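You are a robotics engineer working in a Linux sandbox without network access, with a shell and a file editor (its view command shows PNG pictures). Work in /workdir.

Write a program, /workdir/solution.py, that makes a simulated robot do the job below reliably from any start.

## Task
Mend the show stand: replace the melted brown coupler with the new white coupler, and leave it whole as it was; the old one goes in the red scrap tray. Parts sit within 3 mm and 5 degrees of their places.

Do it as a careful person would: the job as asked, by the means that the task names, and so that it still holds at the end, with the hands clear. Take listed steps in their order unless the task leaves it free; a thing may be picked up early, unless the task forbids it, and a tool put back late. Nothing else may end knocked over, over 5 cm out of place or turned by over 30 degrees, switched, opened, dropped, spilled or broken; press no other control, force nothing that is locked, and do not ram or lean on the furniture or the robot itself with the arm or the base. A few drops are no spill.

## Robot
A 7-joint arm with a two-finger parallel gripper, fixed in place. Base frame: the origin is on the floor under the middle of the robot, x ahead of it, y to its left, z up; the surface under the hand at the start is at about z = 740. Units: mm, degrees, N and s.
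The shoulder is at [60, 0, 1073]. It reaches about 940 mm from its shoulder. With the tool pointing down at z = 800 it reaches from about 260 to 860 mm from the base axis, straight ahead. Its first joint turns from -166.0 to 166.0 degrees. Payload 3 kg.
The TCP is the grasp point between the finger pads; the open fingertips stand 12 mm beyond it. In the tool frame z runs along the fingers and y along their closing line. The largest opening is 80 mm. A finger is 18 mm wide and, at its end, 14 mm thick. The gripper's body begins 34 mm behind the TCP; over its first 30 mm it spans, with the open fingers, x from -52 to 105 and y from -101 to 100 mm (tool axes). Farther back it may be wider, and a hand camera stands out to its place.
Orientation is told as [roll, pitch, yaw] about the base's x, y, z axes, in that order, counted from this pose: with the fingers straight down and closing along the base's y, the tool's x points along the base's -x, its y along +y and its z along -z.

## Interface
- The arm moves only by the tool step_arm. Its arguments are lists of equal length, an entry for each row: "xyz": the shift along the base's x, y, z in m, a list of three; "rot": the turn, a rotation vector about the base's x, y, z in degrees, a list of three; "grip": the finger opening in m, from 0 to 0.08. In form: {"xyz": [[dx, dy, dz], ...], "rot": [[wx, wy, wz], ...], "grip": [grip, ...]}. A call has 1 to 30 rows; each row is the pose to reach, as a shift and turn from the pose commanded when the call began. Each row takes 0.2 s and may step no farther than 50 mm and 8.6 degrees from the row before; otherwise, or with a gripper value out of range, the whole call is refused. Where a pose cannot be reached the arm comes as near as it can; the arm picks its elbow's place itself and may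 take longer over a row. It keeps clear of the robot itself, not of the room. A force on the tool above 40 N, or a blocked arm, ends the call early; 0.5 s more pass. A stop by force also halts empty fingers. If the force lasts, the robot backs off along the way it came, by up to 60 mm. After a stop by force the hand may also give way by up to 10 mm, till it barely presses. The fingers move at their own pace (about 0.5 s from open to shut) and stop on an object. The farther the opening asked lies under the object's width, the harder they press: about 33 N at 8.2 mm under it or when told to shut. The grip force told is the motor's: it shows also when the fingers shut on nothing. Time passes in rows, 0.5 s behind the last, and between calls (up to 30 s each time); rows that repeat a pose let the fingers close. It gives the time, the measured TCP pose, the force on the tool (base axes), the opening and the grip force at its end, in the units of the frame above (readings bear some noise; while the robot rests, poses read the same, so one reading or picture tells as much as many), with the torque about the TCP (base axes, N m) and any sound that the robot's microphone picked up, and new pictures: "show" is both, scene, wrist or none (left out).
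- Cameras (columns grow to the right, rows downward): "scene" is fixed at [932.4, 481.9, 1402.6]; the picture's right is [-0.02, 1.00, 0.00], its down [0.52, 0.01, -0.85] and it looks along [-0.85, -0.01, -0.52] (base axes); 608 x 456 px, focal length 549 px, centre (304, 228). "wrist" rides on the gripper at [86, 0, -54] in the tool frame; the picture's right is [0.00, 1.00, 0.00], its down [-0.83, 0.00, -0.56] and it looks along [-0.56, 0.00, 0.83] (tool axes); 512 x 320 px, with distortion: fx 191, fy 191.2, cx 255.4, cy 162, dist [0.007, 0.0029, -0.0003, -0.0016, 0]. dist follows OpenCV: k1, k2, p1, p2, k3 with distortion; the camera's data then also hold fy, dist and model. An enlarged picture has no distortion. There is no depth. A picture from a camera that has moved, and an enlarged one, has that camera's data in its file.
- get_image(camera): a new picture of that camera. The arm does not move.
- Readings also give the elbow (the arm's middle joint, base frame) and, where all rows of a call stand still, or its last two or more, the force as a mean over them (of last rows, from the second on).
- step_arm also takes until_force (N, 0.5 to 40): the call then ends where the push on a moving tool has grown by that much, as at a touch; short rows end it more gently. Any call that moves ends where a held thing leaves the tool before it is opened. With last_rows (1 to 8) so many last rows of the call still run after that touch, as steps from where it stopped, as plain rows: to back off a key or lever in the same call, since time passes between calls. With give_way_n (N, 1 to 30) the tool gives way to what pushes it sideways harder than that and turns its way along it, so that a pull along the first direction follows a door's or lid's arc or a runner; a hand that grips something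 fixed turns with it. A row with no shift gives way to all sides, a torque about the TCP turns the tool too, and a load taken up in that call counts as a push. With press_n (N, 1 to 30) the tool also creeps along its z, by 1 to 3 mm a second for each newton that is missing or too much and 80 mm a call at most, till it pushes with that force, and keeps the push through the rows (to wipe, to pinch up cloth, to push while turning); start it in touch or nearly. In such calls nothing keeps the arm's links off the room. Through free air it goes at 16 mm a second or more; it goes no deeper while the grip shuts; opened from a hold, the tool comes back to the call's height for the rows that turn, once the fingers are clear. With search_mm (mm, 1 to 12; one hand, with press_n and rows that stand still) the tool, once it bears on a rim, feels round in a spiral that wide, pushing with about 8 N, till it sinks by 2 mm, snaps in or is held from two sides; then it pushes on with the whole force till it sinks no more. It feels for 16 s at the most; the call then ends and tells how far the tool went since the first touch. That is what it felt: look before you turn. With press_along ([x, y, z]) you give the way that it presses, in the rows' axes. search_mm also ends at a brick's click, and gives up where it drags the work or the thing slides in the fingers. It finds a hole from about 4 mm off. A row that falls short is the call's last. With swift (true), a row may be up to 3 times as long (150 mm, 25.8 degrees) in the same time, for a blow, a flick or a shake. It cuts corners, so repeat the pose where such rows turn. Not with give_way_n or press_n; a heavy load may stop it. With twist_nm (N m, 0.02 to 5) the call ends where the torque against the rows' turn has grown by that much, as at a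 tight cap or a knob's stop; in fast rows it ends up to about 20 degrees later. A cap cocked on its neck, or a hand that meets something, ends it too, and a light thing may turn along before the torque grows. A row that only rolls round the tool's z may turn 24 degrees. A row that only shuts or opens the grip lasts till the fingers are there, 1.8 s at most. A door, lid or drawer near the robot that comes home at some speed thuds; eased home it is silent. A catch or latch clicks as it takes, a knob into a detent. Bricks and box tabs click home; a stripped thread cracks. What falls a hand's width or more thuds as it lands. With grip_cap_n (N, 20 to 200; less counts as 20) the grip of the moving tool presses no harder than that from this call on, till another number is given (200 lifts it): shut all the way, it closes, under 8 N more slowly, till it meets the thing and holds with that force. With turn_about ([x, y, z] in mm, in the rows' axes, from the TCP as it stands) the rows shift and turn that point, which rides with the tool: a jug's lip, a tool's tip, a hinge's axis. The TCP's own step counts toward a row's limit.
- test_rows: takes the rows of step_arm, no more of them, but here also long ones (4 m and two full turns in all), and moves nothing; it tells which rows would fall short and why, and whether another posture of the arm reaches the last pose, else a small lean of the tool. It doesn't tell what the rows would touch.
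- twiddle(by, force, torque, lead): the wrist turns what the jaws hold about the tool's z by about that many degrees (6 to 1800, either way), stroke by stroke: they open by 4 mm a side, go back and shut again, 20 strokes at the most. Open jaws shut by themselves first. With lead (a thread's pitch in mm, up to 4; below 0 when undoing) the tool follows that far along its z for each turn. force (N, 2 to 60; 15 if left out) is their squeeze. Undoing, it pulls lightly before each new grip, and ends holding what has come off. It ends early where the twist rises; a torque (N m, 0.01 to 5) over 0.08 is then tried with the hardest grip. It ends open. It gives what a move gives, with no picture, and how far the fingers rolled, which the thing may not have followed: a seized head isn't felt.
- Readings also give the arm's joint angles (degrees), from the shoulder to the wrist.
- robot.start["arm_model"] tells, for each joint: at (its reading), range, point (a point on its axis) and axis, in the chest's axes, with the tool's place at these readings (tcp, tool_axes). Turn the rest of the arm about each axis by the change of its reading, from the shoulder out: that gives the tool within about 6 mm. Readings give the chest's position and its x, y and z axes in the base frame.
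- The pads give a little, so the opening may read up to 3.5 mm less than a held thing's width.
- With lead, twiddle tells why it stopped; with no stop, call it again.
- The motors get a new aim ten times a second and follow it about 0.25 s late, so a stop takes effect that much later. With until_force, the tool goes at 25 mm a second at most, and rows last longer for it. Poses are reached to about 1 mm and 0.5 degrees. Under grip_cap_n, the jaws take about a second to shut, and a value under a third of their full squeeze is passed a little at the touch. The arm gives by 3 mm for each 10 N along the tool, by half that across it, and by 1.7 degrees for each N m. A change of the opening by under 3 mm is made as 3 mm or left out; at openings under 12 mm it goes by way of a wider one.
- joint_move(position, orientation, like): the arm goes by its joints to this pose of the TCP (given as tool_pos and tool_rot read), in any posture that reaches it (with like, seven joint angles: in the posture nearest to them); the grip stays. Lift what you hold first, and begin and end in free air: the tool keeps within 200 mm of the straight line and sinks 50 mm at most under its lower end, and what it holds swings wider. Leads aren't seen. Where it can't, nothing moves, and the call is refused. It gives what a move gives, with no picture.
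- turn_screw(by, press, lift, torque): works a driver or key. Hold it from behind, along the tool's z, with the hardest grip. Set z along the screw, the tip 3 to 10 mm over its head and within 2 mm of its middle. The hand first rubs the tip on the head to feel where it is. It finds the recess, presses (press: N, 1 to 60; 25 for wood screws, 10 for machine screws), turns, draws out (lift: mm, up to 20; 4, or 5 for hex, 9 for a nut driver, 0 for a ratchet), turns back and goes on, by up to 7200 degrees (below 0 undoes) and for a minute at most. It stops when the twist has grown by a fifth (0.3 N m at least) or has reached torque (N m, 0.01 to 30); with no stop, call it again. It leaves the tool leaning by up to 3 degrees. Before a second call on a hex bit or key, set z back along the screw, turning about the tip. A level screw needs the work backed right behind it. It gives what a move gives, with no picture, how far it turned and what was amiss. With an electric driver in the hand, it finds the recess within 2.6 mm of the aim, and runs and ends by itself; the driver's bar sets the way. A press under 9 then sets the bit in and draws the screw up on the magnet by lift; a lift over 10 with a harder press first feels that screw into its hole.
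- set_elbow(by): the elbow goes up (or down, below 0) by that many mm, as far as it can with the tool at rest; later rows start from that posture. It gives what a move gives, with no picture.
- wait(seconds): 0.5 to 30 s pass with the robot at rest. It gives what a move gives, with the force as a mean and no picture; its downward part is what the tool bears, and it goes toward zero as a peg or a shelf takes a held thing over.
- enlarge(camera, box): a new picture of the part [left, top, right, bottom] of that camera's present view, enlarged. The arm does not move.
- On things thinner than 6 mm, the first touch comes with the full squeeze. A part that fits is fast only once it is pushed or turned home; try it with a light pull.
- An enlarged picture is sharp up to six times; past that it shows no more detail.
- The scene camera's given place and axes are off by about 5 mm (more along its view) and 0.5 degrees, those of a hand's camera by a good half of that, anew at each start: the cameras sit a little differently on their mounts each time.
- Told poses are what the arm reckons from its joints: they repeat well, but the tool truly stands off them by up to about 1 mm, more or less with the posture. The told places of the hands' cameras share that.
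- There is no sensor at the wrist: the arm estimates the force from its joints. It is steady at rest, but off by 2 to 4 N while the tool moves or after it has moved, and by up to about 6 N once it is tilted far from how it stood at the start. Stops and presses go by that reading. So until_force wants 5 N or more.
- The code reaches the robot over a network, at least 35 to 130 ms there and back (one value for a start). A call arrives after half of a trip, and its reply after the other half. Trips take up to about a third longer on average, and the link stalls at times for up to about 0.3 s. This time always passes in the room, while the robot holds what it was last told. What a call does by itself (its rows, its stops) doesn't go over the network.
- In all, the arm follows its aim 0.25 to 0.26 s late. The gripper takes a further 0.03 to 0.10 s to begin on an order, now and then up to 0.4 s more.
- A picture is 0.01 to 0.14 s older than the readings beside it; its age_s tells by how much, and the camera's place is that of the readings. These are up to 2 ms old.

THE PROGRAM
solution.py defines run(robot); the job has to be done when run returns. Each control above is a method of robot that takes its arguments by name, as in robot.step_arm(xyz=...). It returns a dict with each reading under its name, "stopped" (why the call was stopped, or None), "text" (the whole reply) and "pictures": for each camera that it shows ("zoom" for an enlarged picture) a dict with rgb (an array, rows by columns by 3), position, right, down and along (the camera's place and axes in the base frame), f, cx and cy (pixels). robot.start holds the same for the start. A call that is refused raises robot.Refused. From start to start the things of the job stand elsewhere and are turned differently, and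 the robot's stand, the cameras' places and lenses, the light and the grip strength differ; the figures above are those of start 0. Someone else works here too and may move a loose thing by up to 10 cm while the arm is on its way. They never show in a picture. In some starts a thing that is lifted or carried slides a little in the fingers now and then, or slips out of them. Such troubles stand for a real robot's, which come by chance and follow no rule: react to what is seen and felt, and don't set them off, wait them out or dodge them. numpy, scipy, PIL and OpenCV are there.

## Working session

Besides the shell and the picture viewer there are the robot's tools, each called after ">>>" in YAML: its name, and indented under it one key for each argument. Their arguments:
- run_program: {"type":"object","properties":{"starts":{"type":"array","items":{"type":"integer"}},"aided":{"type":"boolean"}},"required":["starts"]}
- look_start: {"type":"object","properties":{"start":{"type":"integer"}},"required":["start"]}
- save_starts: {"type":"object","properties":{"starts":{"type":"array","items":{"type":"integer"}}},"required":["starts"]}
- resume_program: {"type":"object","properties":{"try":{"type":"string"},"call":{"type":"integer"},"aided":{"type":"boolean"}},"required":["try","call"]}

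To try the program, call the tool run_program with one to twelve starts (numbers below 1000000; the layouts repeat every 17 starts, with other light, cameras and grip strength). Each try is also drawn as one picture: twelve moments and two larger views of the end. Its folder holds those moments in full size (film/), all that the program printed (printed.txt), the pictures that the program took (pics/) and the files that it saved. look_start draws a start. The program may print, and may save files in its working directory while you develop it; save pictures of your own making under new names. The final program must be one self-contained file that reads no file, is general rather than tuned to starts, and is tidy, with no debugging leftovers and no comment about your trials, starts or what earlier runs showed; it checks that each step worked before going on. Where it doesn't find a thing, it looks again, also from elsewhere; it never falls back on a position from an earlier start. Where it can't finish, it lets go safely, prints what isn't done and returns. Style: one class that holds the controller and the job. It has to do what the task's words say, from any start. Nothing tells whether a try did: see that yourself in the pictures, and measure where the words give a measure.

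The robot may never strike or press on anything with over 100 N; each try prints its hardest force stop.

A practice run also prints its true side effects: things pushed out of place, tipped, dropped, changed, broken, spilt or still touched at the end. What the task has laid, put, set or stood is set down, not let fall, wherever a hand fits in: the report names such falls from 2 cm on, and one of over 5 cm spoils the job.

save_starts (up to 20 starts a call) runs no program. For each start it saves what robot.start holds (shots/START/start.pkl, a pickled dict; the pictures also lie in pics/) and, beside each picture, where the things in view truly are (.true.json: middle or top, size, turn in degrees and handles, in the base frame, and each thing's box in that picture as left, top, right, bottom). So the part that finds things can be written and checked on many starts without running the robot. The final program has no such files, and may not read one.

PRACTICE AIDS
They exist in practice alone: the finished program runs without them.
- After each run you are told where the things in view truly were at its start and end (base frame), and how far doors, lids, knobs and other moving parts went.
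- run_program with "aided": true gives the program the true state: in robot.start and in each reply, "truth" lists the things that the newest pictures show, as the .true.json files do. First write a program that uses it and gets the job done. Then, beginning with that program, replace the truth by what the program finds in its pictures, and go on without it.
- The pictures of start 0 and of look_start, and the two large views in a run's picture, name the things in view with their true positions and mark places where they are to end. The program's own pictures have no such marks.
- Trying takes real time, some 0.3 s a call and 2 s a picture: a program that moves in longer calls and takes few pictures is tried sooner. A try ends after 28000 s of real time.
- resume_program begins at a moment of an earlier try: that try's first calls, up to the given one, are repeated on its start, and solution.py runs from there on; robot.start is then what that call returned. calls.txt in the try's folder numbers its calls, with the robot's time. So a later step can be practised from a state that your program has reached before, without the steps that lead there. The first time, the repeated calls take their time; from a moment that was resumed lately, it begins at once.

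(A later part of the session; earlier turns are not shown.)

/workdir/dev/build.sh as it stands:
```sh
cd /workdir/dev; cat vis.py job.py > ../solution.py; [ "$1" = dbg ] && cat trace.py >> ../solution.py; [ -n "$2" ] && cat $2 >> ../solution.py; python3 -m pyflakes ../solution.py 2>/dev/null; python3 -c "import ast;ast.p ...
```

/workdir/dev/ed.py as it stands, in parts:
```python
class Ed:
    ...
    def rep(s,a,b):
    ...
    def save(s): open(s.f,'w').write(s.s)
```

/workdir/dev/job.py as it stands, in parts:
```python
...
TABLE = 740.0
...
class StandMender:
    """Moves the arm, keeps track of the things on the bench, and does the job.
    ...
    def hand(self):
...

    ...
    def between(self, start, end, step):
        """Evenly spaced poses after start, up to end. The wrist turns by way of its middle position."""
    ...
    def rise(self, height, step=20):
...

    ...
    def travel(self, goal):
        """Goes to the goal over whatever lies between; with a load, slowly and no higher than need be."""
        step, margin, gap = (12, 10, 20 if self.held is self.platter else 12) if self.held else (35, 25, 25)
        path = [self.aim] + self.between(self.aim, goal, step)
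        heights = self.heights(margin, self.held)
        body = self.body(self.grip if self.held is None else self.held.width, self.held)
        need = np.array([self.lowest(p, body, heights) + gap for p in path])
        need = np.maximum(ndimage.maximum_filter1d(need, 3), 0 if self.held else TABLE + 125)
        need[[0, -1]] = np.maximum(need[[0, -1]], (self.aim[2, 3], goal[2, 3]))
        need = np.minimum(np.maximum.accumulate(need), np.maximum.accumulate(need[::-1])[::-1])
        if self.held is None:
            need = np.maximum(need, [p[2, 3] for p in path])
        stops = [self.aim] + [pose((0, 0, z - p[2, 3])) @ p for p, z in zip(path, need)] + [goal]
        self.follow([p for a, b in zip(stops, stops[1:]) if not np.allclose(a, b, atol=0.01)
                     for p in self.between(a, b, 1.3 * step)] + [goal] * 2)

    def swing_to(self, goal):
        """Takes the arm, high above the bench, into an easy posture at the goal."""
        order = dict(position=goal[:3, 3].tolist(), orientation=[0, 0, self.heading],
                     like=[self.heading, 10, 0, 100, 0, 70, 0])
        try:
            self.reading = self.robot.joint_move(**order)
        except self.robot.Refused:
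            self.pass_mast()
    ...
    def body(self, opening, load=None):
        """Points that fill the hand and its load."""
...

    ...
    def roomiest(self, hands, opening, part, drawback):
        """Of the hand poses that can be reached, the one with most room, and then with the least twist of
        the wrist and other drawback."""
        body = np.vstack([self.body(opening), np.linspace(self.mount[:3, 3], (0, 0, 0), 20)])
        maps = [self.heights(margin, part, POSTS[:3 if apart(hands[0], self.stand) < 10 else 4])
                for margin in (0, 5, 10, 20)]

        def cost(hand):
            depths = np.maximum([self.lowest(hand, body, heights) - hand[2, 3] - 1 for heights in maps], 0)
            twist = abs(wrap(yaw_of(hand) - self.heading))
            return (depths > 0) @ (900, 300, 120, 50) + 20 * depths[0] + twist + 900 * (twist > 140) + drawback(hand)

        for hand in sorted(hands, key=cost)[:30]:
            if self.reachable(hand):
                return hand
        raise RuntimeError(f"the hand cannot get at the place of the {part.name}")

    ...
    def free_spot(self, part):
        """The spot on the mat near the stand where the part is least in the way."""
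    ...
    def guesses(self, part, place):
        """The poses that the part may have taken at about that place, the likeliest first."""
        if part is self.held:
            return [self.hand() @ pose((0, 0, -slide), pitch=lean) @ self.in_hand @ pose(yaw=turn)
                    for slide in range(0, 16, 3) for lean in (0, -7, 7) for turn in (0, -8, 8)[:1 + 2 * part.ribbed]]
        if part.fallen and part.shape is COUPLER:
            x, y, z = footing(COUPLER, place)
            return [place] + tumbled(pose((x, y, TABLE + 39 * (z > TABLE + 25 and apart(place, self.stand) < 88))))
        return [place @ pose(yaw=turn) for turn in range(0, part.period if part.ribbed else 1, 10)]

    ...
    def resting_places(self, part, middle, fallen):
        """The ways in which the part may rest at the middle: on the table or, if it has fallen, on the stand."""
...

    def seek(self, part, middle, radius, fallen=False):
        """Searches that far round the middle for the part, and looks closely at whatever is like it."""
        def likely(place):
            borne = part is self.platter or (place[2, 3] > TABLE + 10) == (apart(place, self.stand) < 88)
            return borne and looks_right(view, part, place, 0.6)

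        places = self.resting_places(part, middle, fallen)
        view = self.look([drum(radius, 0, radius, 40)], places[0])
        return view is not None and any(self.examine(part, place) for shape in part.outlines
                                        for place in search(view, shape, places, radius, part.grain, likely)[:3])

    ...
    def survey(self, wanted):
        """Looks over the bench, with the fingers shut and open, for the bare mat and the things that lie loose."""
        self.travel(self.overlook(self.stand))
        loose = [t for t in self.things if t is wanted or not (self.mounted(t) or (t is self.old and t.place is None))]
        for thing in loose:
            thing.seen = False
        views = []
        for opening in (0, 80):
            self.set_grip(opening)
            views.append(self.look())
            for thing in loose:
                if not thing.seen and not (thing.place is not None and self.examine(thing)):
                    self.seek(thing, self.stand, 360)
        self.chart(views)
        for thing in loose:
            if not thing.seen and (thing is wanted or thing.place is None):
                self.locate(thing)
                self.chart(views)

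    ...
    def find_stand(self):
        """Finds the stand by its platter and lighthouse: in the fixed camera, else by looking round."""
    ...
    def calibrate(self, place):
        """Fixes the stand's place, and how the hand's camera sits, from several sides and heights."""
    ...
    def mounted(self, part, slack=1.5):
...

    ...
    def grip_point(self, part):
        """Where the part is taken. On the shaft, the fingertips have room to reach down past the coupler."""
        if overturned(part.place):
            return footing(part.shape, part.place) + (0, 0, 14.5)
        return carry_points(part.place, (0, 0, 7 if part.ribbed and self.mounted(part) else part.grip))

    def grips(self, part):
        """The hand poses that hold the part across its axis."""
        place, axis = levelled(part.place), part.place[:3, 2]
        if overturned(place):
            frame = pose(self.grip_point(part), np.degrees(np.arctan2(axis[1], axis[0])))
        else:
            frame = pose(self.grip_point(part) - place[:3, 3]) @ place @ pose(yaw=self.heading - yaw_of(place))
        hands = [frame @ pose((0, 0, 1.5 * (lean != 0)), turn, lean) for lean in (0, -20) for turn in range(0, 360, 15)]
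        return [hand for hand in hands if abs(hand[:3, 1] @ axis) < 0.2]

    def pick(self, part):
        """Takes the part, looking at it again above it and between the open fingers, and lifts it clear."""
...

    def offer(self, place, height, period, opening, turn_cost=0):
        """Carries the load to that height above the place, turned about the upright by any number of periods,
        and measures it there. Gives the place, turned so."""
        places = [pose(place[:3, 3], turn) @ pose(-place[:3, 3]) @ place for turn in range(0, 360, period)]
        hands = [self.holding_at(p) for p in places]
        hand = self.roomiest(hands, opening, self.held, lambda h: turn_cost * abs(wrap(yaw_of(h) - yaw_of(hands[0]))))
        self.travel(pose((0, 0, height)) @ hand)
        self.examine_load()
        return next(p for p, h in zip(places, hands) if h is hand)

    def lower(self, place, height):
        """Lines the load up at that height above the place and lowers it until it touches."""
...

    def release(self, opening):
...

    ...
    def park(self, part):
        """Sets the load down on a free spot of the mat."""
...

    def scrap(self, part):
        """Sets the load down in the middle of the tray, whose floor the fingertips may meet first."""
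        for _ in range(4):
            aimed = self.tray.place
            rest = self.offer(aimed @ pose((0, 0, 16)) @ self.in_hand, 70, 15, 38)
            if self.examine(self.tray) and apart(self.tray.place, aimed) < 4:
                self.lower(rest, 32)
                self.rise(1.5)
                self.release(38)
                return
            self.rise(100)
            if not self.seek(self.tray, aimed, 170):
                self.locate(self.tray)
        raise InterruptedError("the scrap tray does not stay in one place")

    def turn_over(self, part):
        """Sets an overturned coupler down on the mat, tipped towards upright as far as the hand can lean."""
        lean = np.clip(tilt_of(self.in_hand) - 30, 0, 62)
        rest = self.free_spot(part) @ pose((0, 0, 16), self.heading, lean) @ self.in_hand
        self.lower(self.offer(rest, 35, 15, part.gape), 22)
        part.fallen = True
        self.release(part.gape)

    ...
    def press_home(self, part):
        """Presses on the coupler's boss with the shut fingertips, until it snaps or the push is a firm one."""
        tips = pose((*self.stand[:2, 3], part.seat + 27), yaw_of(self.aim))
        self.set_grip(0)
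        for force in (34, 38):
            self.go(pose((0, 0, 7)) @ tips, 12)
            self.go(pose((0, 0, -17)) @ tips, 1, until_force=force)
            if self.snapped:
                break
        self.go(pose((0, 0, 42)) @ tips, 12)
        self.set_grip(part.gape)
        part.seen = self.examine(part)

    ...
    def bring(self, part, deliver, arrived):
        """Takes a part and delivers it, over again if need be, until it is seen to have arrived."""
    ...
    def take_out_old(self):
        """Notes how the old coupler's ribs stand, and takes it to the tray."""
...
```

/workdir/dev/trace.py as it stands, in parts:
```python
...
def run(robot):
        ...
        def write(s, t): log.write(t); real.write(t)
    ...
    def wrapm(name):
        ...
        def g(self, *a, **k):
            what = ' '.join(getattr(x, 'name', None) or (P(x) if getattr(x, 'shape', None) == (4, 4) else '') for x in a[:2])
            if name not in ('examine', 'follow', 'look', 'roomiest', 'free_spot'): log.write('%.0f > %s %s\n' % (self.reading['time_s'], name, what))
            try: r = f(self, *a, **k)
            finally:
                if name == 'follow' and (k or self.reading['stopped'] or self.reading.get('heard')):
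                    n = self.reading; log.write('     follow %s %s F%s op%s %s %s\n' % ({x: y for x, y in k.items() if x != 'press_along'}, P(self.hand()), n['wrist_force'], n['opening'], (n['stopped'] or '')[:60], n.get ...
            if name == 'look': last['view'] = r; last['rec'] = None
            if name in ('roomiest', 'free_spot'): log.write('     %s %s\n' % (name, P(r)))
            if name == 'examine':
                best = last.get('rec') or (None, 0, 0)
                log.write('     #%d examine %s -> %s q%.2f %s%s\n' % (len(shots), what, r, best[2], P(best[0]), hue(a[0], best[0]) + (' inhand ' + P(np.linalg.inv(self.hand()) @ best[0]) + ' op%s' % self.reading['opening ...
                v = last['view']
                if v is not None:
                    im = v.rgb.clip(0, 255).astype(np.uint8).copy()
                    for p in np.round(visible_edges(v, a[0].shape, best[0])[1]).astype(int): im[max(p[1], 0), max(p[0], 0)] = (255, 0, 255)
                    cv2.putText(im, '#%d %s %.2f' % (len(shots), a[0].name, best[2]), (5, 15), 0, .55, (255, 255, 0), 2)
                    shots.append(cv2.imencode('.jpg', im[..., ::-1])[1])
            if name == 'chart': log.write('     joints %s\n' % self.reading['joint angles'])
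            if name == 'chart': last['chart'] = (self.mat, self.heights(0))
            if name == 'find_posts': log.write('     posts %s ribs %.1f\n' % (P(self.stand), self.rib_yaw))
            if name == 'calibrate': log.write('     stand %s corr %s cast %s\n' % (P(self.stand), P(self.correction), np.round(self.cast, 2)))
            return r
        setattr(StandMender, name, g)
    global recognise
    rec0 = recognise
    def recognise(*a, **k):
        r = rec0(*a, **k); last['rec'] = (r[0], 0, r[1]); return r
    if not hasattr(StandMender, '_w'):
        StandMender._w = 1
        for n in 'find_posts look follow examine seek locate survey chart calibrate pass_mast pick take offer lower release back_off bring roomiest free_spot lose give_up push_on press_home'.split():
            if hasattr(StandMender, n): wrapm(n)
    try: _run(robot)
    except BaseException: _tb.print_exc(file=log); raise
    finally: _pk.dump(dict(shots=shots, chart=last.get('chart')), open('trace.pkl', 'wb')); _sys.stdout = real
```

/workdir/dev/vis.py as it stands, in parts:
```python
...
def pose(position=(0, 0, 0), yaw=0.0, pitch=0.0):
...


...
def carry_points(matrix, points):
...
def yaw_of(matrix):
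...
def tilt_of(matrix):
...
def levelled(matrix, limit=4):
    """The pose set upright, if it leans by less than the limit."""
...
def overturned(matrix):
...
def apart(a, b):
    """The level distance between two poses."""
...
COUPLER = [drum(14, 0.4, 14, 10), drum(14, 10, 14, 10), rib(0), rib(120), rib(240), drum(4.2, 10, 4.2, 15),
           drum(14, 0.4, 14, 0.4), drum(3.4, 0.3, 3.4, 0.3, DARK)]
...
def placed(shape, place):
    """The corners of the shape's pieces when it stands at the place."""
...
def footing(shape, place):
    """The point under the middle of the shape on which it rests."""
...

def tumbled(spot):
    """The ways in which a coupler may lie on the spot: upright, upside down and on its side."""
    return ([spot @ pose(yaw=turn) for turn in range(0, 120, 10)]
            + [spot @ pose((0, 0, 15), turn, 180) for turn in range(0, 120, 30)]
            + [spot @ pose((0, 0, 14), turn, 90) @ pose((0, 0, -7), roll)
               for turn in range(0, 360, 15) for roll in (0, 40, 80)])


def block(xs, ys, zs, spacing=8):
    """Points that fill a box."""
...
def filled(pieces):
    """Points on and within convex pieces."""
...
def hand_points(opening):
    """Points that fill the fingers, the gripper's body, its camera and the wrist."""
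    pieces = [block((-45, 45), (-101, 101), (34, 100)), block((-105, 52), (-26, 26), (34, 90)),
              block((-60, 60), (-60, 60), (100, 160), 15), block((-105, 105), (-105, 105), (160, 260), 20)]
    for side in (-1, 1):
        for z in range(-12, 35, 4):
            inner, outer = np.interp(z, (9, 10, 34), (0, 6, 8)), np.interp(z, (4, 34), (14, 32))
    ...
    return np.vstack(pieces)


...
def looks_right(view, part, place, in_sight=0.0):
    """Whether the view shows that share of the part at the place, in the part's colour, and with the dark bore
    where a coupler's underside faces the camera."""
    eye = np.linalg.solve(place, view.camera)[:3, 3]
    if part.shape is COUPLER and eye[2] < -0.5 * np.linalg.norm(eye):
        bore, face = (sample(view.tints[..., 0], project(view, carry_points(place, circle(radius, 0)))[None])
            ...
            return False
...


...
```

```bash
cd /workdir/dev; cat ed.py
cp job.py job_034.py; cp vis.py vis_034.py
python3 - <<'E'
from ed import Ed
v=Ed('vis.py')
v.rep("block((-105, 52), (-26, 26), (34, 90)),","block((-105, 52), (-26, 26), (48, 90)),")
v.rep('''with the dark bore
    where a coupler's underside faces the camera."""''','''with the dark bore
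    where a coupler lies upside down under the camera."""''')
v.rep("if part.shape is COUPLER and eye[2] < -0.5 * np.linalg.norm(eye):","if tilt_of(place) > 135 and eye[2] < -0.5 * np.linalg.norm(eye):")
v.save()
j=Ed('job.py')
j.rep('''raise RuntimeError(f"the hand cannot get at''','''raise InterruptedError(f"the hand cannot get at''')
j.rep('''            x, y, z = footing(COUPLER, place)
            return [place] + tumbled(pose((x, y, TABLE + 39 * (z > TABLE + 25 and apart(place, self.stand) < 88))))
''','''            x, y, z = carry_points(place, (0, 0, 7))
            return [place] + tumbled(pose((x, y, TABLE + 39 * (z > TABLE + 32 and apart(place, self.stand) < 88))))
        if part.fallen:
            return [place] + self.resting_places(part, place, fallen=True)
''')
j.rep('''    def seek(self, part, middle, radius, fallen=False):
        """Searches that far round the middle for the part, and looks closely at whatever is like it."""
        def likely(place):
            borne = part is self.platter or (place[2, 3] > TABLE + 10) == (apart(place, self.stand) < 88)
            return borne and looks_right(view, part, place, 0.6)
''','''    def borne(self, part, place):
        """Whether the stand or the table would bear the part at the place."""
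        points = filled(placed(part.solid, place))
        over_stand = points[np.linalg.norm(points[:, :2] - self.stand[:2, 3], axis=1) < 80]
        return over_stand[:, 2].min() > TABLE + 25 if len(over_stand) else points[:, 2].min() < TABLE + 10

    def seek(self, part, middle, radius, fallen=False):
        """Searches that far round the middle for the part, and looks closely at whatever is like it."""
        def likely(place):
            return self.borne(part, place) and looks_right(view, part, place, 0.6)
''')
j.rep("self.seek(thing, self.stand, 360)","self.seek(thing, self.stand, 360, thing.fallen)")
j.rep('''        if overturned(part.place):
            return footing(part.shape, part.place) + (0, 0, 14.5)
        return carry_points(part.place, (0, 0, 7 if part.ribbed and self.mounted(part) else part.grip))
''','''        height = 5 if overturned(part.place) else 7 if part.ribbed and self.mounted(part) else part.grip
        return carry_points(part.place, (0, 0, height))
''')
j.rep('''        """The hand poses that hold the part across its axis."""
        place, axis = levelled(part.place), part.place[:3, 2]
        if overturned(place):
            frame = pose(self.grip_point(part), np.degrees(np.arctan2(axis[1], axis[0])))
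        else:
            frame = pose(self.grip_point(part) - place[:3, 3]) @ place @ pose(yaw=self.heading - yaw_of(place))
        hands = [frame @ pose((0, 0, 1.5 * (lean != 0)), turn, lean) for lean in (0, -20) for turn in range(0, 360, 15)]
        return [hand for hand in hands if abs(hand[:3, 1] @ axis) < 0.2]
''','''        """The hand poses that hold the part across its axis; an overturned coupler with the very fingertips."""
        place, axis = levelled(part.place), part.place[:3, 2]
        if overturned(place):
            frame = pose(self.grip_point(part), np.degrees(np.arctan2(axis[1], axis[0])))
            stances = [pose(pitch=lean) @ pose((0, 0, 8.5)) for lean in (0, -32)]
        else:
            frame = pose(self.grip_point(part) - place[:3, 3]) @ place @ pose(yaw=self.heading - yaw_of(place))
            stances = [pose(), pose((0, 0, 1.5), pitch=-20)]
        hands = [frame @ pose(yaw=turn) @ stance for stance in stances for turn in range(0, 360, 15)]
        return [hand for hand in hands if abs(hand[:3, 1] @ axis) < 0.2]
''')
j.rep('''        lean = np.clip(tilt_of(self.in_hand) - 30, 0, 62)
        rest = self.free_spot(part) @ pose((0, 0, 16), self.heading, lean) @ self.in_hand
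''','''        lean = np.clip(tilt_of(self.in_hand) - 22, 0, 54)
        rest = self.free_spot(part) @ pose((0, 0, 19), self.heading, lean) @ self.in_hand
''')
j.rep('''            if self.snapped:
                break
''','''            if self.snapped:
                part.place[2, 3] = part.seat
                break
''')
j.save()
E
grep -n "footing" vis.py job.py; cat inj.sh inject.py
```

```text
class Ed:
    def __init__(s,f): s.f=f; s.s=open(f).read()
    def rep(s,a,b):
        assert s.s.count(a)==1,(s.s.count(a),a)
        s.s=s.s.replace(a,b)
    def repdef(s,name,new):
        t=s.s; i=t.index('    def %s('%name); j=t.index('\n\n',i)
        while not (t[j+2:].startswith('    def ') or t[j+2:].startswith('    # ---') or t[j+2:].startswith('\n')): j=t.index('\n\n',j+1)
        s.s=t[:i]+new.strip('\n')+t[j:] if new.strip() else t[:i]+t[j+2:]
    def repfn(s,name,new):
        t=s.s; i=t.index('\ndef %s('%name)+1; j=t.find('\n\n\n',i); j=len(t)-1 if j<0 else j
        s.s=t[:i]+new.strip('\n')+t[j:]
    def save(s): open(s.f,'w').write(s.s)
vis.py:134:def footing(shape, place):
# usage: sh inj.sh "{'pla1':(.2,.7)}"   keys: lig/pla/old/new + number of the carry
cd /workdir/dev; python3 -c "import sys;open('inj_tmp.py','w').write(open('inject.py').read() % sys.argv[1])" "$1"; sh build.sh dbg inj_tmp.py


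# ---- development fault injection
import random as _random
FAULT = %s
_follow, _travel, _mend = StandMender.follow, StandMender.travel, StandMender.mend
def _inj_mend(self):
    self._rng = _random.Random(str(self.reading['tool_pos']) + str(self.lens['rgb'].sum()))
    self._todo = {k: self._rng.uniform(*v) for k, v in FAULT.items()}; self._count = {}; self._arm = None
    _mend(self)
def _inj_travel(self, goal):
    if self.held:
        n = self._count[self.held.name] = self._count.get(self.held.name, 0) + 1
        self._arm = self._todo.pop('%%s%%d' %% (self.held.name[:3], n), None)
    _travel(self, goal)
def _inj_follow(self, path, **k):
    if self._arm is not None and self.held:
        cut = max(1, min(int(self._arm * len(path)), len(path) - 3)); self._arm = None
        if cut > 20: _follow(self, path[:cut - 10]); path = path[cut - 10:]; cut = 10
        rows = self.rows(path[:cut + 3] + [path[cut + 2]] * 2)
        rows['grip'] = [0.0] * (cut - 1) + [(self.held.width + 5) / 1000] * 6
        self.reading = self.robot.step_arm(**rows); self.aim = self.hand()
        print('INJECTED drop of', self.held.name, self.reading['tool_pos'])
        return _follow(self, [self.aim] * 5)
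    return _follow(self, path, **k)
StandMender.follow, StandMender.travel, StandMender.mend = _inj_follow, _inj_travel, _inj_mend
```

```bash
cd /workdir/dev; python3 - <<'E'
from ed import Ed
v=Ed('vis.py')
t=v.s; i=t.index('def footing'); k=t.index('def tumbled'); v.s=t[:i]+t[k:]
v.save()
j=Ed('job.py')
j.rep('''    def offer(self, place''','''    def let_down(self, spot, lean=0):
        """The load's pose when the hand, leaning so, has let it down on the spot as far as it goes."""
        hand = pose(pitch=lean)
        depth = carry_points(hand, self.body(self.held.width, self.held))[:, 2].min()
        return spot @ pose((0, 0, -depth)) @ hand @ self.in_hand

    def offer(self, place''')
j.rep('''        if overturned(part.place):
            spot = spot @ pose((0, 0, 16)) @ self.in_hand
        self.lower(self.offer(spot, 20, 15, part.gape), 8)
''','''        self.lower(self.offer(self.let_down(spot) if overturned(part.place) else spot, 20, 15, part.gape), 8)
''')
j.rep("self.offer(aimed @ pose((0, 0, 16)) @ self.in_hand, 70, 15, 38)","self.offer(self.let_down(aimed @ pose((0, 0, 4))), 70, 15, 38)")
j.rep('''        lean = np.clip(tilt_of(self.in_hand) - 22, 0, 54)
        rest = self.free_spot(part) @ pose((0, 0, 19), self.heading, lean) @ self.in_hand
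        self.lower(self.offer(rest, 35, 15, part.gape), 22)
''','''        rest = self.let_down(self.free_spot(part), np.clip(tilt_of(self.in_hand) - 22, 0, 54))
        self.lower(self.offer(rest, 30, 15, part.gape), 12)
''')
j.save()
E
cat > flip.py <<'E'


def _mend(self):
    self.calibrate(self.find_stand())
    part = self.new
    def truth(tag):
        r = self.robot.get_image(camera='scene')
        print('TRUTH', tag, [(t.get('middle', t.get('centre')), t.get('tilt')) for t in r.get('truth', []) if 'white coupler' in str(t)], 'believed %.0f' % tilt_of(part.place), part.place[:3, 3].round(1))
    t0 = StandMender.turn_over
    def turn_over(s, p):
        t0(s, p); truth('turned')
    StandMender.turn_over = turn_over
    for k in range(2):
        self.survey(part)
        self.pick(part); self.park(part)
        g0 = StandMender.grips
        StandMender.grips = lambda s, p: g0(s, p)[24:]
        self.pick(part)
        StandMender.grips = g0
        self.lower(self.offer(self.let_down(self.free_spot(part), 54), 30, 15, part.gape), 12)
        if k == 0: self.rise(16)
        part.fallen = True
        self.release(part.gape)
        truth('dropped')
        try: self.bring(part, self.park, lambda p: tilt_of(p.place) < 4)
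        except RuntimeError as e: print('FAILED', e); return
        truth('end')
StandMender.mend = _mend
E
sh build.sh dbg flip.py
```

```text
1178 ../solution.py
```

>>> run_program:
  starts: [1,7,3,10]
  aided: true

```text
start 1: the program ran to its end; ended at 394 s after 283 calls; force stops 0; side effects: none; picture: runs/037_start1/film.png
truly, at the start (base frame, mm): new white coupler middle [307.0, 577.0, 747.0], turned 119.0 degrees; teal platter middle [160.0, 640.0, 814.0], turned 0.0 degrees; model lighthouse middle [160.0, 640.0, 866.0], turned 0.0 degrees; scrap tray top [306.0, 676.0, 744.0], turned -88.0 degrees
truly, at the end (base frame, mm): new white coupler middle [-26.0, 566.0, 747.0], turned -104.0 degrees; teal platter middle [160.0, 641.0, 814.0], turned -1.0 degrees; model lighthouse middle [160.0, 642.0, 866.0], turned -1.0 degrees; scrap tray top [306.0, 676.0, 744.0], turned -88.0 degrees; red scrap tray middle [306.0, 676.0, 755.0], turned -88.0 degrees; show stand leaflet middle [183.0, 884.0, 873.0], turned 10.0 degrees
TRUTH dropped [] believed 74 [-35.2 565.2 769.7]
TRUTH turned [([89.0, 469.0, 754.0], 90)] believed 91 [ 79.5 468.5 754.3]
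TRUTH turned [([-24.0, 571.0, 747.0], 0)] believed 2 [-24.8 569.5 740.6]
TRUTH end [([-24.0, 571.0, 747.0], 0)] believed 2 [-24.8 569.5 740.6]
TRUTH dropped [([-12.0, 537.0, 747.0], 180)] believed 75 [-35.2 565.1 756.5]
TRUTH turned [([91.0, 457.0, 754.0], 90)] believed 90 [ 81.3 455.8 754.6]
TRUTH turned [([-27.0, 564.0, 747.0], 180)] believed 180 [-26.7 562.9 755.4]
TRUTH turned [([89.0, 466.0, 754.0], 90)] believed 92 [ 81.3 464.6 751.6]
TRUTH turned [([-26.0, 566.0, 747.0], 0)] believed 0 [-26.2 564.9 740.7]
TRUTH end [([-26.0, 566.0, 747.0], 0)] believed 0 [-26.2 564.9 740.7]

start 7: the program ran to its end; ended at 230 s after 163 calls; force stops 0; side effects: none; picture: runs/037_start7/film.png
truly, at the start (base frame, mm): new white coupler middle [320.0, 605.0, 747.0], turned 180.0 degrees; teal platter middle [60.0, 690.0, 814.0], turned 0.0 degrees; model lighthouse middle [60.0, 690.0, 866.0], turned 0.0 degrees; scrap tray top [245.0, 712.0, 744.0], turned 0.0 degrees
truly, at the end (base frame, mm): new white coupler middle [-15.0, 511.0, 747.0], turned 171.0 degrees; teal platter middle [60.0, 690.0, 814.0], turned 0.0 degrees; model lighthouse middle [60.0, 690.0, 866.0], turned 0.0 degrees; scrap tray top [245.0, 712.0, 744.0], turned 0.0 degrees; red scrap tray middle [245.0, 712.0, 755.0], turned 0.0 degrees
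TRUTH dropped [([-133.0, 602.0, 754.0], 90)] believed 89 [-138.9  606.4  754.1]
TRUTH turned [([-16.0, 510.0, 747.0], 0)] believed 0 [-16.9 509.7 740.7]
TRUTH end [([-16.0, 510.0, 747.0], 0)] believed 0 [-16.9 509.7 740.7]
TRUTH dropped [([-134.0, 602.0, 754.0], 90)] believed 89 [-139.   606.7  754.5]
TRUTH turned [([-15.0, 511.0, 747.0], 0)] believed 4 [-16.2 510.4 740.8]
TRUTH end [([-15.0, 511.0, 747.0], 0)] believed 4 [-16.2 510.4 740.8]

start 3: the program ran to its end; ended at 659 s after 458 calls; force stops 0; side effects: none; picture: runs/037_start3/film.png
truly, at the start (base frame, mm): new white coupler middle [303.0, 678.0, 747.0], turned -82.0 degrees; teal platter middle [110.0, 640.0, 814.0], turned 0.0 degrees; model lighthouse middle [110.0, 640.0, 866.0], turned 0.0 degrees; scrap tray top [272.0, 477.0, 744.0], turned 157.0 degrees
truly, at the end (base frame, mm): new white coupler middle [-77.0, 558.0, 747.0], turned -72.0 degrees; teal platter middle [222.0, 700.0, 775.0], turned 28.0 degrees; melted brown coupler middle [110.0, 640.0, 794.0], turned 0.0 degrees; scrap tray top [272.0, 477.0, 744.0], turned 157.0 degrees; red scrap tray middle [272.0, 477.0, 755.0], turned 157.0 degrees
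TRUTH dropped [] believed 76 [-85.  564.9 772.3]
TRUTH turned [([-69.0, 571.0, 754.0], 90)] believed 89 [-71.6 563.1 755. ]
TRUTH turned [] believed 180 [-78.6 707.  755.6]
TRUTH turned [] believed 126 [-72.2 565.1 756.8]
TRUTH turned [([-60.0, 725.0, 747.0], 0)] believed 95 [-72.3 717.2 765.8]
TRUTH end [([-60.0, 725.0, 747.0], 0)] believed 1 [-60.5 725.9 739.9]
TRUTH dropped [] believed 74 [-84.8 566.1 751.9]
TRUTH turned [([-79.0, 715.0, 754.0], 90)] believed 91 [-71.5 717.8 754.3]
TRUTH turned [([-81.0, 558.0, 747.0], 180)] believed 180 [-81.4 557.7 755. ]
TRUTH turned [([-75.0, 701.0, 754.0], 90)] believed 89 [-67.2 704.1 754.9]
TRUTH turned [([-83.0, 560.0, 747.0], 180)] believed 180 [-83.7 559.9 755. ]
TRUTH turned [([-79.0, 715.0, 754.0], 90)] believed 90 [-71.5 717.3 754.3]
TRUTH turned [([-83.0, 555.0, 747.0], 180)] believed 180 [-83.  554.9 755. ]
TRUTH turned [([-78.0, 718.0, 754.0], 90)] believed 90 [-70.8 720.3 754.5]
TRUTH turned [([-77.0, 558.0, 747.0], 180)] believed 180 [-77.9 558.1 755. ]
FAILED the new coupler could not be brought to its place

start 10: the program ran to its end; ended at 408 s after 287 calls; force stops 0; side effects: none; picture: runs/037_start10/film.png
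truly, at the start (base frame, mm): new white coupler middle [325.0, 595.0, 747.0], turned -147.0 degrees; teal platter middle [160.0, 590.0, 814.0], turned 0.0 degrees; model lighthouse middle [160.0, 590.0, 866.0], turned 0.0 degrees; scrap tray top [311.0, 446.0, 744.0], turned -91.0 degrees; red scrap tray middle [311.0, 446.0, 755.0], turned -91.0 degrees
truly, at the end (base frame, mm): new white coupler middle [-27.0, 655.0, 754.0], turned 109.0 degrees; teal platter middle [271.0, 646.0, 775.0], turned 13.0 degrees; model lighthouse middle [196.0, 439.0, 754.0], turned 10.0 degrees; melted brown coupler middle [160.0, 590.0, 794.0], turned 0.0 degrees; scrap tray top [311.0, 446.0, 744.0], turned -91.0 degrees; show stand leaflet middle [164.0, 852.0, 873.0], turned -1.0 degrees; red scrap tray middle [311.0, 446.0, 755.0], turned -91.0 degrees
TRUTH dropped [([-9.0, 479.0, 747.0], 180)] believed 75 [-35.4 514.4 769.2]
TRUTH turned [([-28.0, 525.0, 754.0], 90)] believed 89 [-31.1 518.7 756.5]
TRUTH turned [([-18.0, 667.0, 747.0], 180)] believed 180 [-16.8 667.4 756.6]
TRUTH turned [([-15.0, 532.0, 747.0], 180)] believed 126 [-24.2 514.8 760.5]
TRUTH turned [([-31.0, 671.0, 754.0], 90)] believed 90 [-23.6 673.1 754. ]
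TRUTH turned [] believed 180 [-42.2 509.8 756.5]
TRUTH turned [([-30.0, 664.0, 754.0], 90)] believed 91 [-21.3 666.  755.4]
TRUTH turned [([-35.0, 510.0, 747.0], 180)] believed 180 [-35.  510.5 756.5]
TRUTH turned [([-27.0, 655.0, 754.0], 90)] believed 91 [-18.7 657.4 754.9]
FAILED the new coupler could not be brought to its place
```

View /workdir/runs/037_start10/film.png

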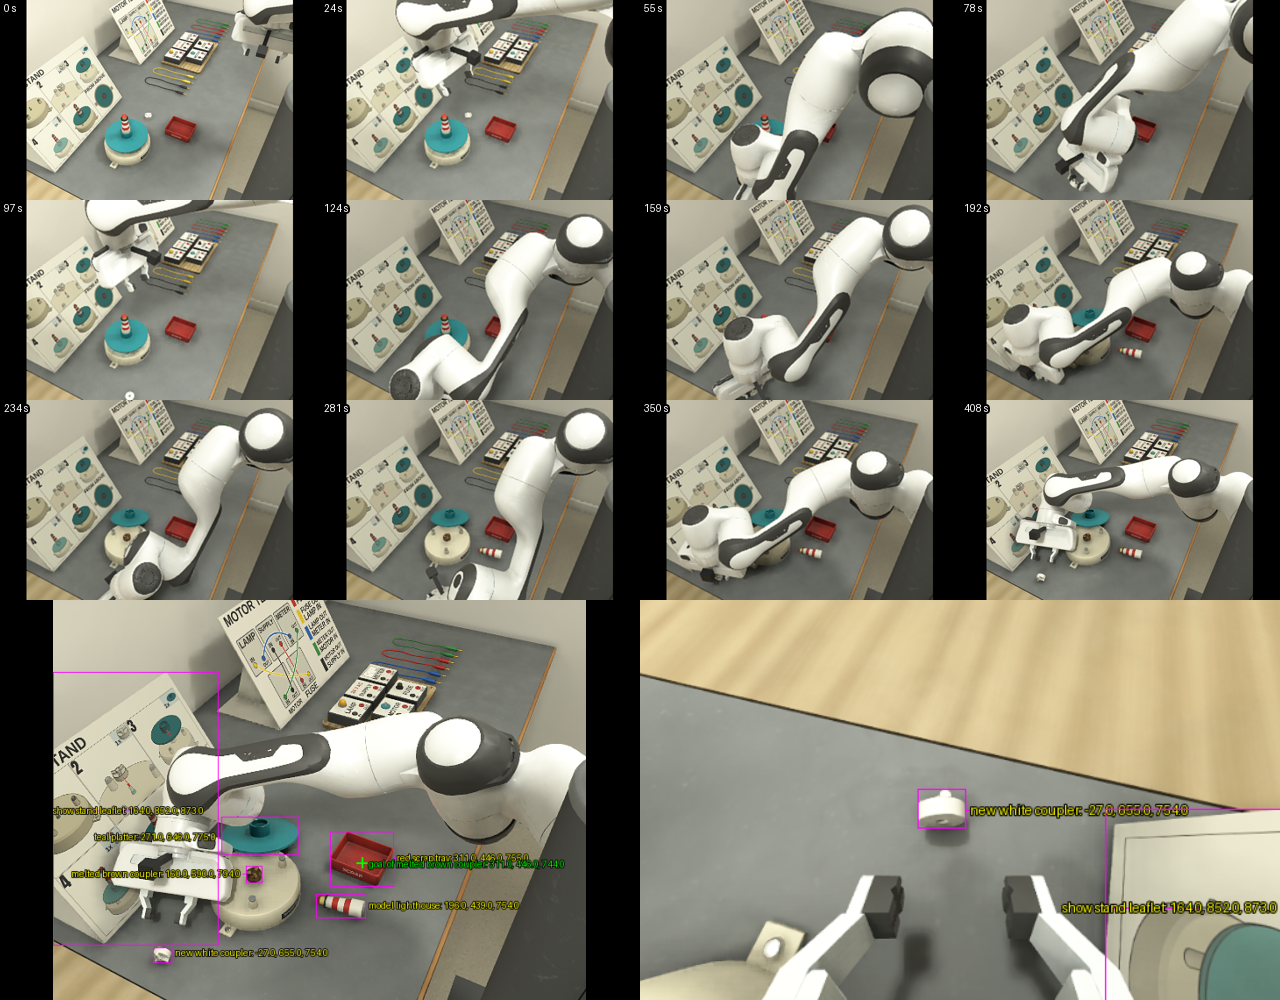

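```bash
cd /workdir/runs; grep -vE "> (survey|chart)|examine (scrap)|examine new.*True" 037_start10/log.txt | cut -c1-170 | head -110
```

```text
0 > calibrate [157.8 592.2 798.7 y-0 t0.0]
     stand [159.6 589.8 740.0 y81 t0.0] corr [3.6 -1.3 3.5 y-0 t0.4] cast [0.98 1.04 0.97]
26 > seek new coupler [159.6 589.8 740.0 y81 t0.0]
26 > seek scrap tray [159.6 589.8 740.0 y81 t0.0]
     joints [74.0, 12.3, 7.2, 98.7, -1.5, 94.0, 1.2]
29 > pick new coupler
     roomiest [324.9 594.4 753.7 y156 t0.0]
     follow {'until_force': 9} [324.2 595.3 753.8 y156 t0.3] F[0.3, 0.2, 1.9] op42.0  
38 > take new coupler
     free_spot [-20.4 514.8 740.0 y-0 t0.0]
42 > offer [-20.4 514.8 740.0 y93 t0.0] 
     roomiest [-20.4 514.2 753.9 y96 t0.0]
54 > lower [-20.4 514.8 740.0 y33 t0.0] 
     follow {'until_force': 6} [-20.7 513.8 753.5 y95 t0.2] F[0.6, 1.3, 2.0] op27.0 stopped in row 6: the force on the tool changed by as much a 
57 > release 
60 > pick new coupler
     roomiest [-20.4 514.4 754.8 y81 t20.0]
     follow {'until_force': 9} [-19.9 515.0 754.9 y80 t20.1] F[0.7, 0.4, 1.0] op42.0  
68 > take new coupler
     free_spot [-20.4 514.8 740.0 y-0 t0.0]
71 > offer [-35.2 514.5 753.4 y-16 t74.6] 
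     roomiest [-24.6 504.2 757.9 y-45 t54.0]
82 > lower [-35.2 514.5 753.4 y-61 t74.6] 
     follow {'until_force': 6} [-25.3 503.6 757.1 y-45 t54.2] F[0.6, -1.2, 0.9] op26.4 stopped in row 8: the force on the tool changed by as much a 
87 > release 
     #11 examine new coupler -> False q0.00 [-35.4 514.4 769.2 y-61 t74.8]
TRUTH dropped [([-9.0, 479.0, 747.0], 180)] believed 75 [-35.4 514.4 769.2]
90 > bring new coupler 
     #12 examine new coupler -> False q0.06 [-16.7 496.9 756.6 y150 t90.0]
98 > seek new coupler [159.6 589.8 740.0 y81 t0.0]
     joints [34.4, 18.5, 52.4, 98.5, -11.3, 95.2, 9.6]
102 > pick new coupler
     roomiest [-10.1 473.9 757.2 y75 t32.0]
     follow {'until_force': 9} [-9.4 475.5 758.7 y75 t32.0] F[0.0, 0.3, 2.3] op42.0  
113 > take new coupler
     free_spot [-20.4 514.8 740.0 y-0 t0.0]
118 > offer [-22.2 514.7 754.6 y179 t93.7] 
     roomiest [-23.1 513.1 757.6 y-120 t54.0]
128 > lower [-22.2 514.7 754.6 y59 t93.7] 
     follow {'until_force': 6} [-23.4 513.5 760.2 y-120 t55.3] F[-1.3, -0.3, 1.9] op26.4 stopped in row 7: the force on the tool changed by as much a 
131 > release 
TRUTH turned [([-28.0, 525.0, 754.0], 90)] believed 89 [-31.1 518.7 756.5]
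     joints [16.8, 44.3, 85.0, 96.0, -33.0, 104.9, 27.8]
146 > pick new coupler
     roomiest [-26.5 523.0 766.4 y62 t0.0]
     follow {'until_force': 9} [-29.2 523.2 764.3 y61 t0.3] F[0.6, 0.7, 1.5] op42.0  
155 > take new coupler
     free_spot [-20.4 664.8 740.0 y-0 t0.0]
159 > offer [-29.8 664.4 760.1 y11 t144.4] 
     roomiest [-20.8 667.2 762.6 y15 t54.0]
165 > lower [-29.8 664.4 760.1 y26 t144.4] 
     follow {'until_force': 6} [-21.1 667.3 763.4 y13 t54.0] F[1.1, -1.1, 1.7] op26.4 stopped in row 9: the force on the tool changed by as much a 
169 > release 
TRUTH turned [([-18.0, 667.0, 747.0], 180)] believed 180 [-16.8 667.4 756.6]
     joints [16.7, 48.6, 87.9, 95.5, -36.5, 107.2, 29.9]
181 > pick new coupler
     roomiest [-16.1 666.5 760.1 y177 t0.0]
     follow {'until_force': 9} [-17.1 667.0 760.3 y177 t0.5] F[-0.4, 0.6, 0.6] op42.0  
192 > take new coupler
     free_spot [-20.4 514.8 740.0 y-0 t0.0]
196 > offer [-23.9 514.5 759.7 y-169 t126.8] 
     roomiest [-25.4 511.4 761.8 y-120 t54.0]
202 > lower [-23.9 514.5 759.7 y71 t126.8] 
     follow {'until_force': 6} [-25.5 512.0 763.2 y-120 t54.6] F[-0.4, -0.1, 2.5] op26.4 stopped in row 9: the force on the tool changed by as much a 
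207 > release 
     #33 examine new coupler -> False q0.17 [-15.6 534.7 755.0 y-90 t90.0]
TRUTH turned [([-15.0, 532.0, 747.0], 180)] believed 126 [-24.2 514.8 760.5]
     #34 examine new coupler -> False q0.30 [-20.5 520.9 756.5 y61 t87.5]
219 > seek new coupler [159.6 589.8 740.0 y81 t0.0]
     joints [16.6, 42.2, 83.8, 96.5, -31.5, 103.5, 26.1]
223 > pick new coupler
     roomiest [-15.5 527.6 757.2 y75 t32.0]
     follow {'until_force': 9} [-16.1 527.7 758.9 y75 t32.0] F[1.5, -0.1, 0.8] op41.7  
232 > take new coupler
     free_spot [-20.4 664.8 740.0 y-0 t0.0]
236 > offer [-22.6 665.0 754.7 y1 t94.0] 
     roomiest [-20.4 665.3 759.0 y15 t54.0]
244 > lower [-22.6 665.0 754.7 y16 t94.0] 
     follow {'until_force': 6} [-20.2 666.0 760.7 y15 t54.4] F[0.8, 0.9, 1.2] op26.7 stopped in row 8: the force on the tool changed by as much a 
248 > release 
TRUTH turned [([-31.0, 671.0, 754.0], 90)] believed 90 [-23.6 673.1 754. ]
     joints [16.4, 48.4, 88.2, 95.8, -36.6, 106.9, 30.1]
260 > pick new coupler
     roomiest [-28.7 672.6 761.2 y-165 t0.0]
     follow {'until_force': 9} [-27.5 672.2 765.1 y-165 t0.4] F[0.3, 1.2, 1.1] op42.0  
271 > take new coupler
     free_spot [-20.4 514.8 740.0 y-0 t0.0]
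276 > offer [-30.9 514.7 758.2 y169 t144.7] 
     roomiest [-36.1 505.6 762.0 y-120 t54.0]
281 > lower [-30.9 514.7 758.2 y49 t144.7] 
     follow {'until_force': 6} [-36.3 506.4 761.6 y-120 t54.5] F[-1.8, -0.2, 0.8] op26.1 stopped in row 8: the force on the tool changed by as much a 
285 > release 
TRUTH turned [] believed 180 [-42.2 509.8 756.5]
     joints [16.4, 45.2, 86.0, 96.2, -33.9, 105.0, 28.1]
301 > pick new coupler
     roomiest [-41.6 505.0 758.7 y78 t32.0]
     follow {'until_force': 9} [-43.0 505.4 758.6 y78 t32.1] F[0.3, -0.6, 1.8] op42.0  
310 > take new coupler
     free_spot [-20.4 664.8 740.0 y-0 t0.0]
315 > offer [-22.5 664.7 754.6 y-2 t93.6] 
     roomiest [-20.4 665.3 758.3 y15 t54.0]
323 > lower [-22.5 664.7 754.6 y13 t93.6] 
     follow {'until_force': 6} [-19.8 665.3 760.5 y15 t54.9] F[1.1, -1.6, 0.4] op27.0 stopped in row 7: the force on the tool changed by as much a 
327 > release 
TRUTH turned [([-30.0, 664.0, 754.0], 90)] believed 91 [-21.3 666.  755.4]
     joints [16.5, 48.0, 87.8, 95.8, -36.1, 106.6, 29.7]
339 > pick new coupler
     roomiest [-25.7 664.3 763.7 y-165 t0.0]
     follow {'until_force': 9} [-26.1 665.0 765.0 y-165 t0.1] F[1.3, 1.0, 1.4] op42.0  
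350 > take new coupler
```

```bash
cd /workdir/dev
python3 - <<'E'
from ed import Ed
j=Ed('job.py')
j.rep('''                     for p in self.between(a, b, 1.3 * step)] + [goal] * 2)
''','''                     for p in self.between(a, b, 1.3 * step)] + [goal] * 2)
        self.lift_elbow()

    def lift_elbow(self):
        """Brings the elbow back up if it has sunk to one side, where the forearm would sweep the bench."""
        if abs(self.reading["joint angles"][2]) > 30:
            with suppress(self.robot.Refused):
                self.reading = self.robot.set_elbow(by=300)
''')
j.rep('''        rest = self.let_down(self.free_spot(part), np.clip(tilt_of(self.in_hand) - 22, 0, 54))
        self.lower(self.offer(rest, 30, 15, part.gape), 12)
''','''        lean = min(range(-32, 55, 2), key=lambda lean: abs(tilt_of(pose(pitch=lean) @ self.in_hand) - 22))
        self.lower(self.offer(self.let_down(self.free_spot(part), lean), 30, 15, part.gape), 12)
''')
j.save()
t=Ed('trace.py')
t.rep("if name not in ('examine',","if name == 'lift_elbow': log.write('     arm %s elbow %s\\n' % (self.reading['joint angles'], self.reading['elbow']))\n            if name not in ('lift_elbow', 'examine',")
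t.rep("            if name == 'look': last","            if name == 'lift_elbow' and 'elbow' in self.reading['text'][:60]: log.write('     lifted %s elbow %s %s\\n' % (self.reading['joint angles'], self.reading['elbow'], self.reading['text'][:150].replace('\\n', ' ')))\n            if name == 'look': last")
t.rep("'find_posts look","'lift_elbow find_posts look")
t.save()
f=Ed('flip.py')
f.rep("    part = self.new\n","    part = self.new\n    self.bring(self.lighthouse, self.park, self.parked); self.bring(self.platter, self.park, self.parked); self.take_out_old()\n")
f.rep("        truth('end')\n","        truth('end')\n    self.bring(self.new, self.push_on, self.mounted); self.bring(self.platter, self.set_on, self.mounted); self.bring(self.lighthouse, self.set_on, self.mounted); print('The stand is mended')\n")
f.save()
E
sh build.sh dbg flip.py
```

```text
1189 ../solution.py
```

>>> run_program:
  starts: [3,10,1]
  aided: true

```text
start 3: the program crashed; ended at 348 s after 310 calls; force stops 0; side effects: none; picture: runs/038_start3/film.png
truly, at the start (base frame, mm): new white coupler middle [303.0, 678.0, 747.0], turned -82.0 degrees; teal platter middle [110.0, 640.0, 814.0], turned 0.0 degrees; model lighthouse middle [110.0, 640.0, 866.0], turned 0.0 degrees; scrap tray top [272.0, 477.0, 744.0], turned 157.0 degrees
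truly, at the end (base frame, mm): new white coupler middle [305.0, 640.0, 747.0], turned 13.0 degrees; teal platter middle [35.0, 460.0, 757.0], turned 0.0 degrees; model lighthouse middle [-70.0, 715.0, 784.0], turned 0.0 degrees; melted brown coupler middle [268.0, 474.0, 751.0], turned 11.0 degrees; scrap tray top [272.0, 477.0, 744.0], turned 157.0 degrees; red scrap tray middle [272.0, 477.0, 755.0], turned 157.0 degrees; show stand leaflet middle [162.0, 895.0, 873.0], turned 16.0 degrees
TRUTH dropped [([295.0, 639.0, 747.0], 180)] believed 74 [330.8 625.3 768. ]
TRUTH turned [([337.0, 624.0, 754.0], 90)] believed 90 [330.5 628.8 754.6]
TRUTH turned [([295.0, 691.0, 754.0], 90)] believed 92 [291.2 698.6 754.3]
Trying again: a pose was out of reach
TRUTH end [([295.0, 641.0, 747.0], 0)] believed 1 [295.6 641.7 740.1]
Traceback (most recent call last):
  File "solution.py", line 1157, in run
    try: _run(robot)
         ~~~~^^^^^^^
  File "solution.py", line 1103, in run
    StandMender(robot).mend()
    ~~~~~~~~~~~~~~~~~~~~~~~^^
  File "solution.py", line 1178, in _mend
    self.pick(part)
    ~~~~~~~~~^^^^^^
  File "solution.py", line 1127, in g
    try: r = f(self, *a, **k)
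             ~^^^^^^^^^^^^^^^
  File "solution.py", line 894, in pick
    raise InterruptedError(f"the fingers met something on their way to the {part.name}")
InterruptedError: the fingers met something on their way to the new coupler

start 10: the program ran to its end; ended at 508 s after 419 calls; force stops 0; side effects: none; picture: runs/038_start10/film.png
truly, at the start (base frame, mm): new white coupler middle [325.0, 595.0, 747.0], turned -147.0 degrees; teal platter middle [160.0, 590.0, 814.0], turned 0.0 degrees; model lighthouse middle [160.0, 590.0, 866.0], turned 0.0 degrees; scrap tray top [311.0, 446.0, 744.0], turned -91.0 degrees; red scrap tray middle [311.0, 446.0, 755.0], turned -91.0 degrees
truly, at the end (base frame, mm): teal platter middle [160.0, 591.0, 814.0], turned 0.0 degrees; model lighthouse middle [161.0, 591.0, 866.0], turned 0.0 degrees; melted brown coupler middle [313.0, 444.0, 751.0], turned -51.0 degrees; scrap tray top [311.0, 447.0, 744.0], turned -91.0 degrees; show stand leaflet middle [163.0, 846.0, 873.0], turned 0.0 degrees; red scrap tray middle [311.0, 447.0, 755.0], turned -91.0 degrees; black plug middle [514.0, 533.0, 746.0], turned 0.0 degrees; black lead middle [535.0, 645.0, 743.0]; black plug middle [556.0, 533.0, 746.0], turned 0.0 degrees
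TRUTH dropped [([339.0, 662.0, 754.0], 90)] believed 89 [334.3 668.4 754.8]
Trying again: a pose was out of reach
TRUTH end [([347.0, 602.0, 747.0], 0)] believed 2 [346.8 602.7 740.7]
TRUTH dropped [([351.0, 643.0, 747.0], 180)] believed 74 [324.6 665.  755.2]
TRUTH turned [([358.0, 598.0, 754.0], 90)] believed 91 [350.3 599.8 755. ]
TRUTH turned [([340.0, 665.0, 747.0], 0)] believed 0 [339.7 664.7 740. ]
TRUTH end [([340.0, 665.0, 747.0], 0)] believed 0 [339.7 664.7 740. ]
The stand is mended

start 1: the program ran to its end; ended at 453 s after 381 calls; force stops 0; side effects: none; picture: runs/038_start1/film.png
truly, at the start (base frame, mm): new white coupler middle [307.0, 577.0, 747.0], turned 119.0 degrees; teal platter middle [160.0, 640.0, 814.0], turned 0.0 degrees; model lighthouse middle [160.0, 640.0, 866.0], turned 0.0 degrees; scrap tray top [306.0, 676.0, 744.0], turned -88.0 degrees
truly, at the end (base frame, mm): teal platter middle [160.0, 641.0, 814.0], turned 0.0 degrees; model lighthouse middle [160.0, 641.0, 866.0], turned 0.0 degrees; melted brown coupler middle [304.0, 678.0, 751.0], turned -63.0 degrees; scrap tray top [306.0, 677.0, 744.0], turned -88.0 degrees; red scrap tray middle [306.0, 677.0, 755.0], turned -88.0 degrees; show stand leaflet middle [183.0, 884.0, 873.0], turned 10.0 degrees; black plug middle [514.0, 583.0, 746.0], turned 0.0 degrees; black lead middle [535.0, 695.0, 743.0]
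TRUTH dropped [([280.0, 491.0, 754.0], 90)] believed 90 [273.4 491.5 754.8]
TRUTH turned [([312.0, 511.0, 747.0], 0)] believed 0 [310.8 510.8 740. ]
TRUTH end [([312.0, 511.0, 747.0], 0)] believed 0 [310.8 510.8 740. ]
TRUTH dropped [([308.0, 497.0, 747.0], 180)] believed 73 [269.  490.1 752.9]
TRUTH turned [([275.0, 498.0, 754.0], 90)] believed 90 [283.3 497.5 754.5]
TRUTH turned [([303.0, 512.0, 747.0], 0)] believed 0 [303.4 511.4 740. ]
TRUTH end [([303.0, 512.0, 747.0], 0)] believed 0 [303.4 511.4 740. ]
The stand is mended
```

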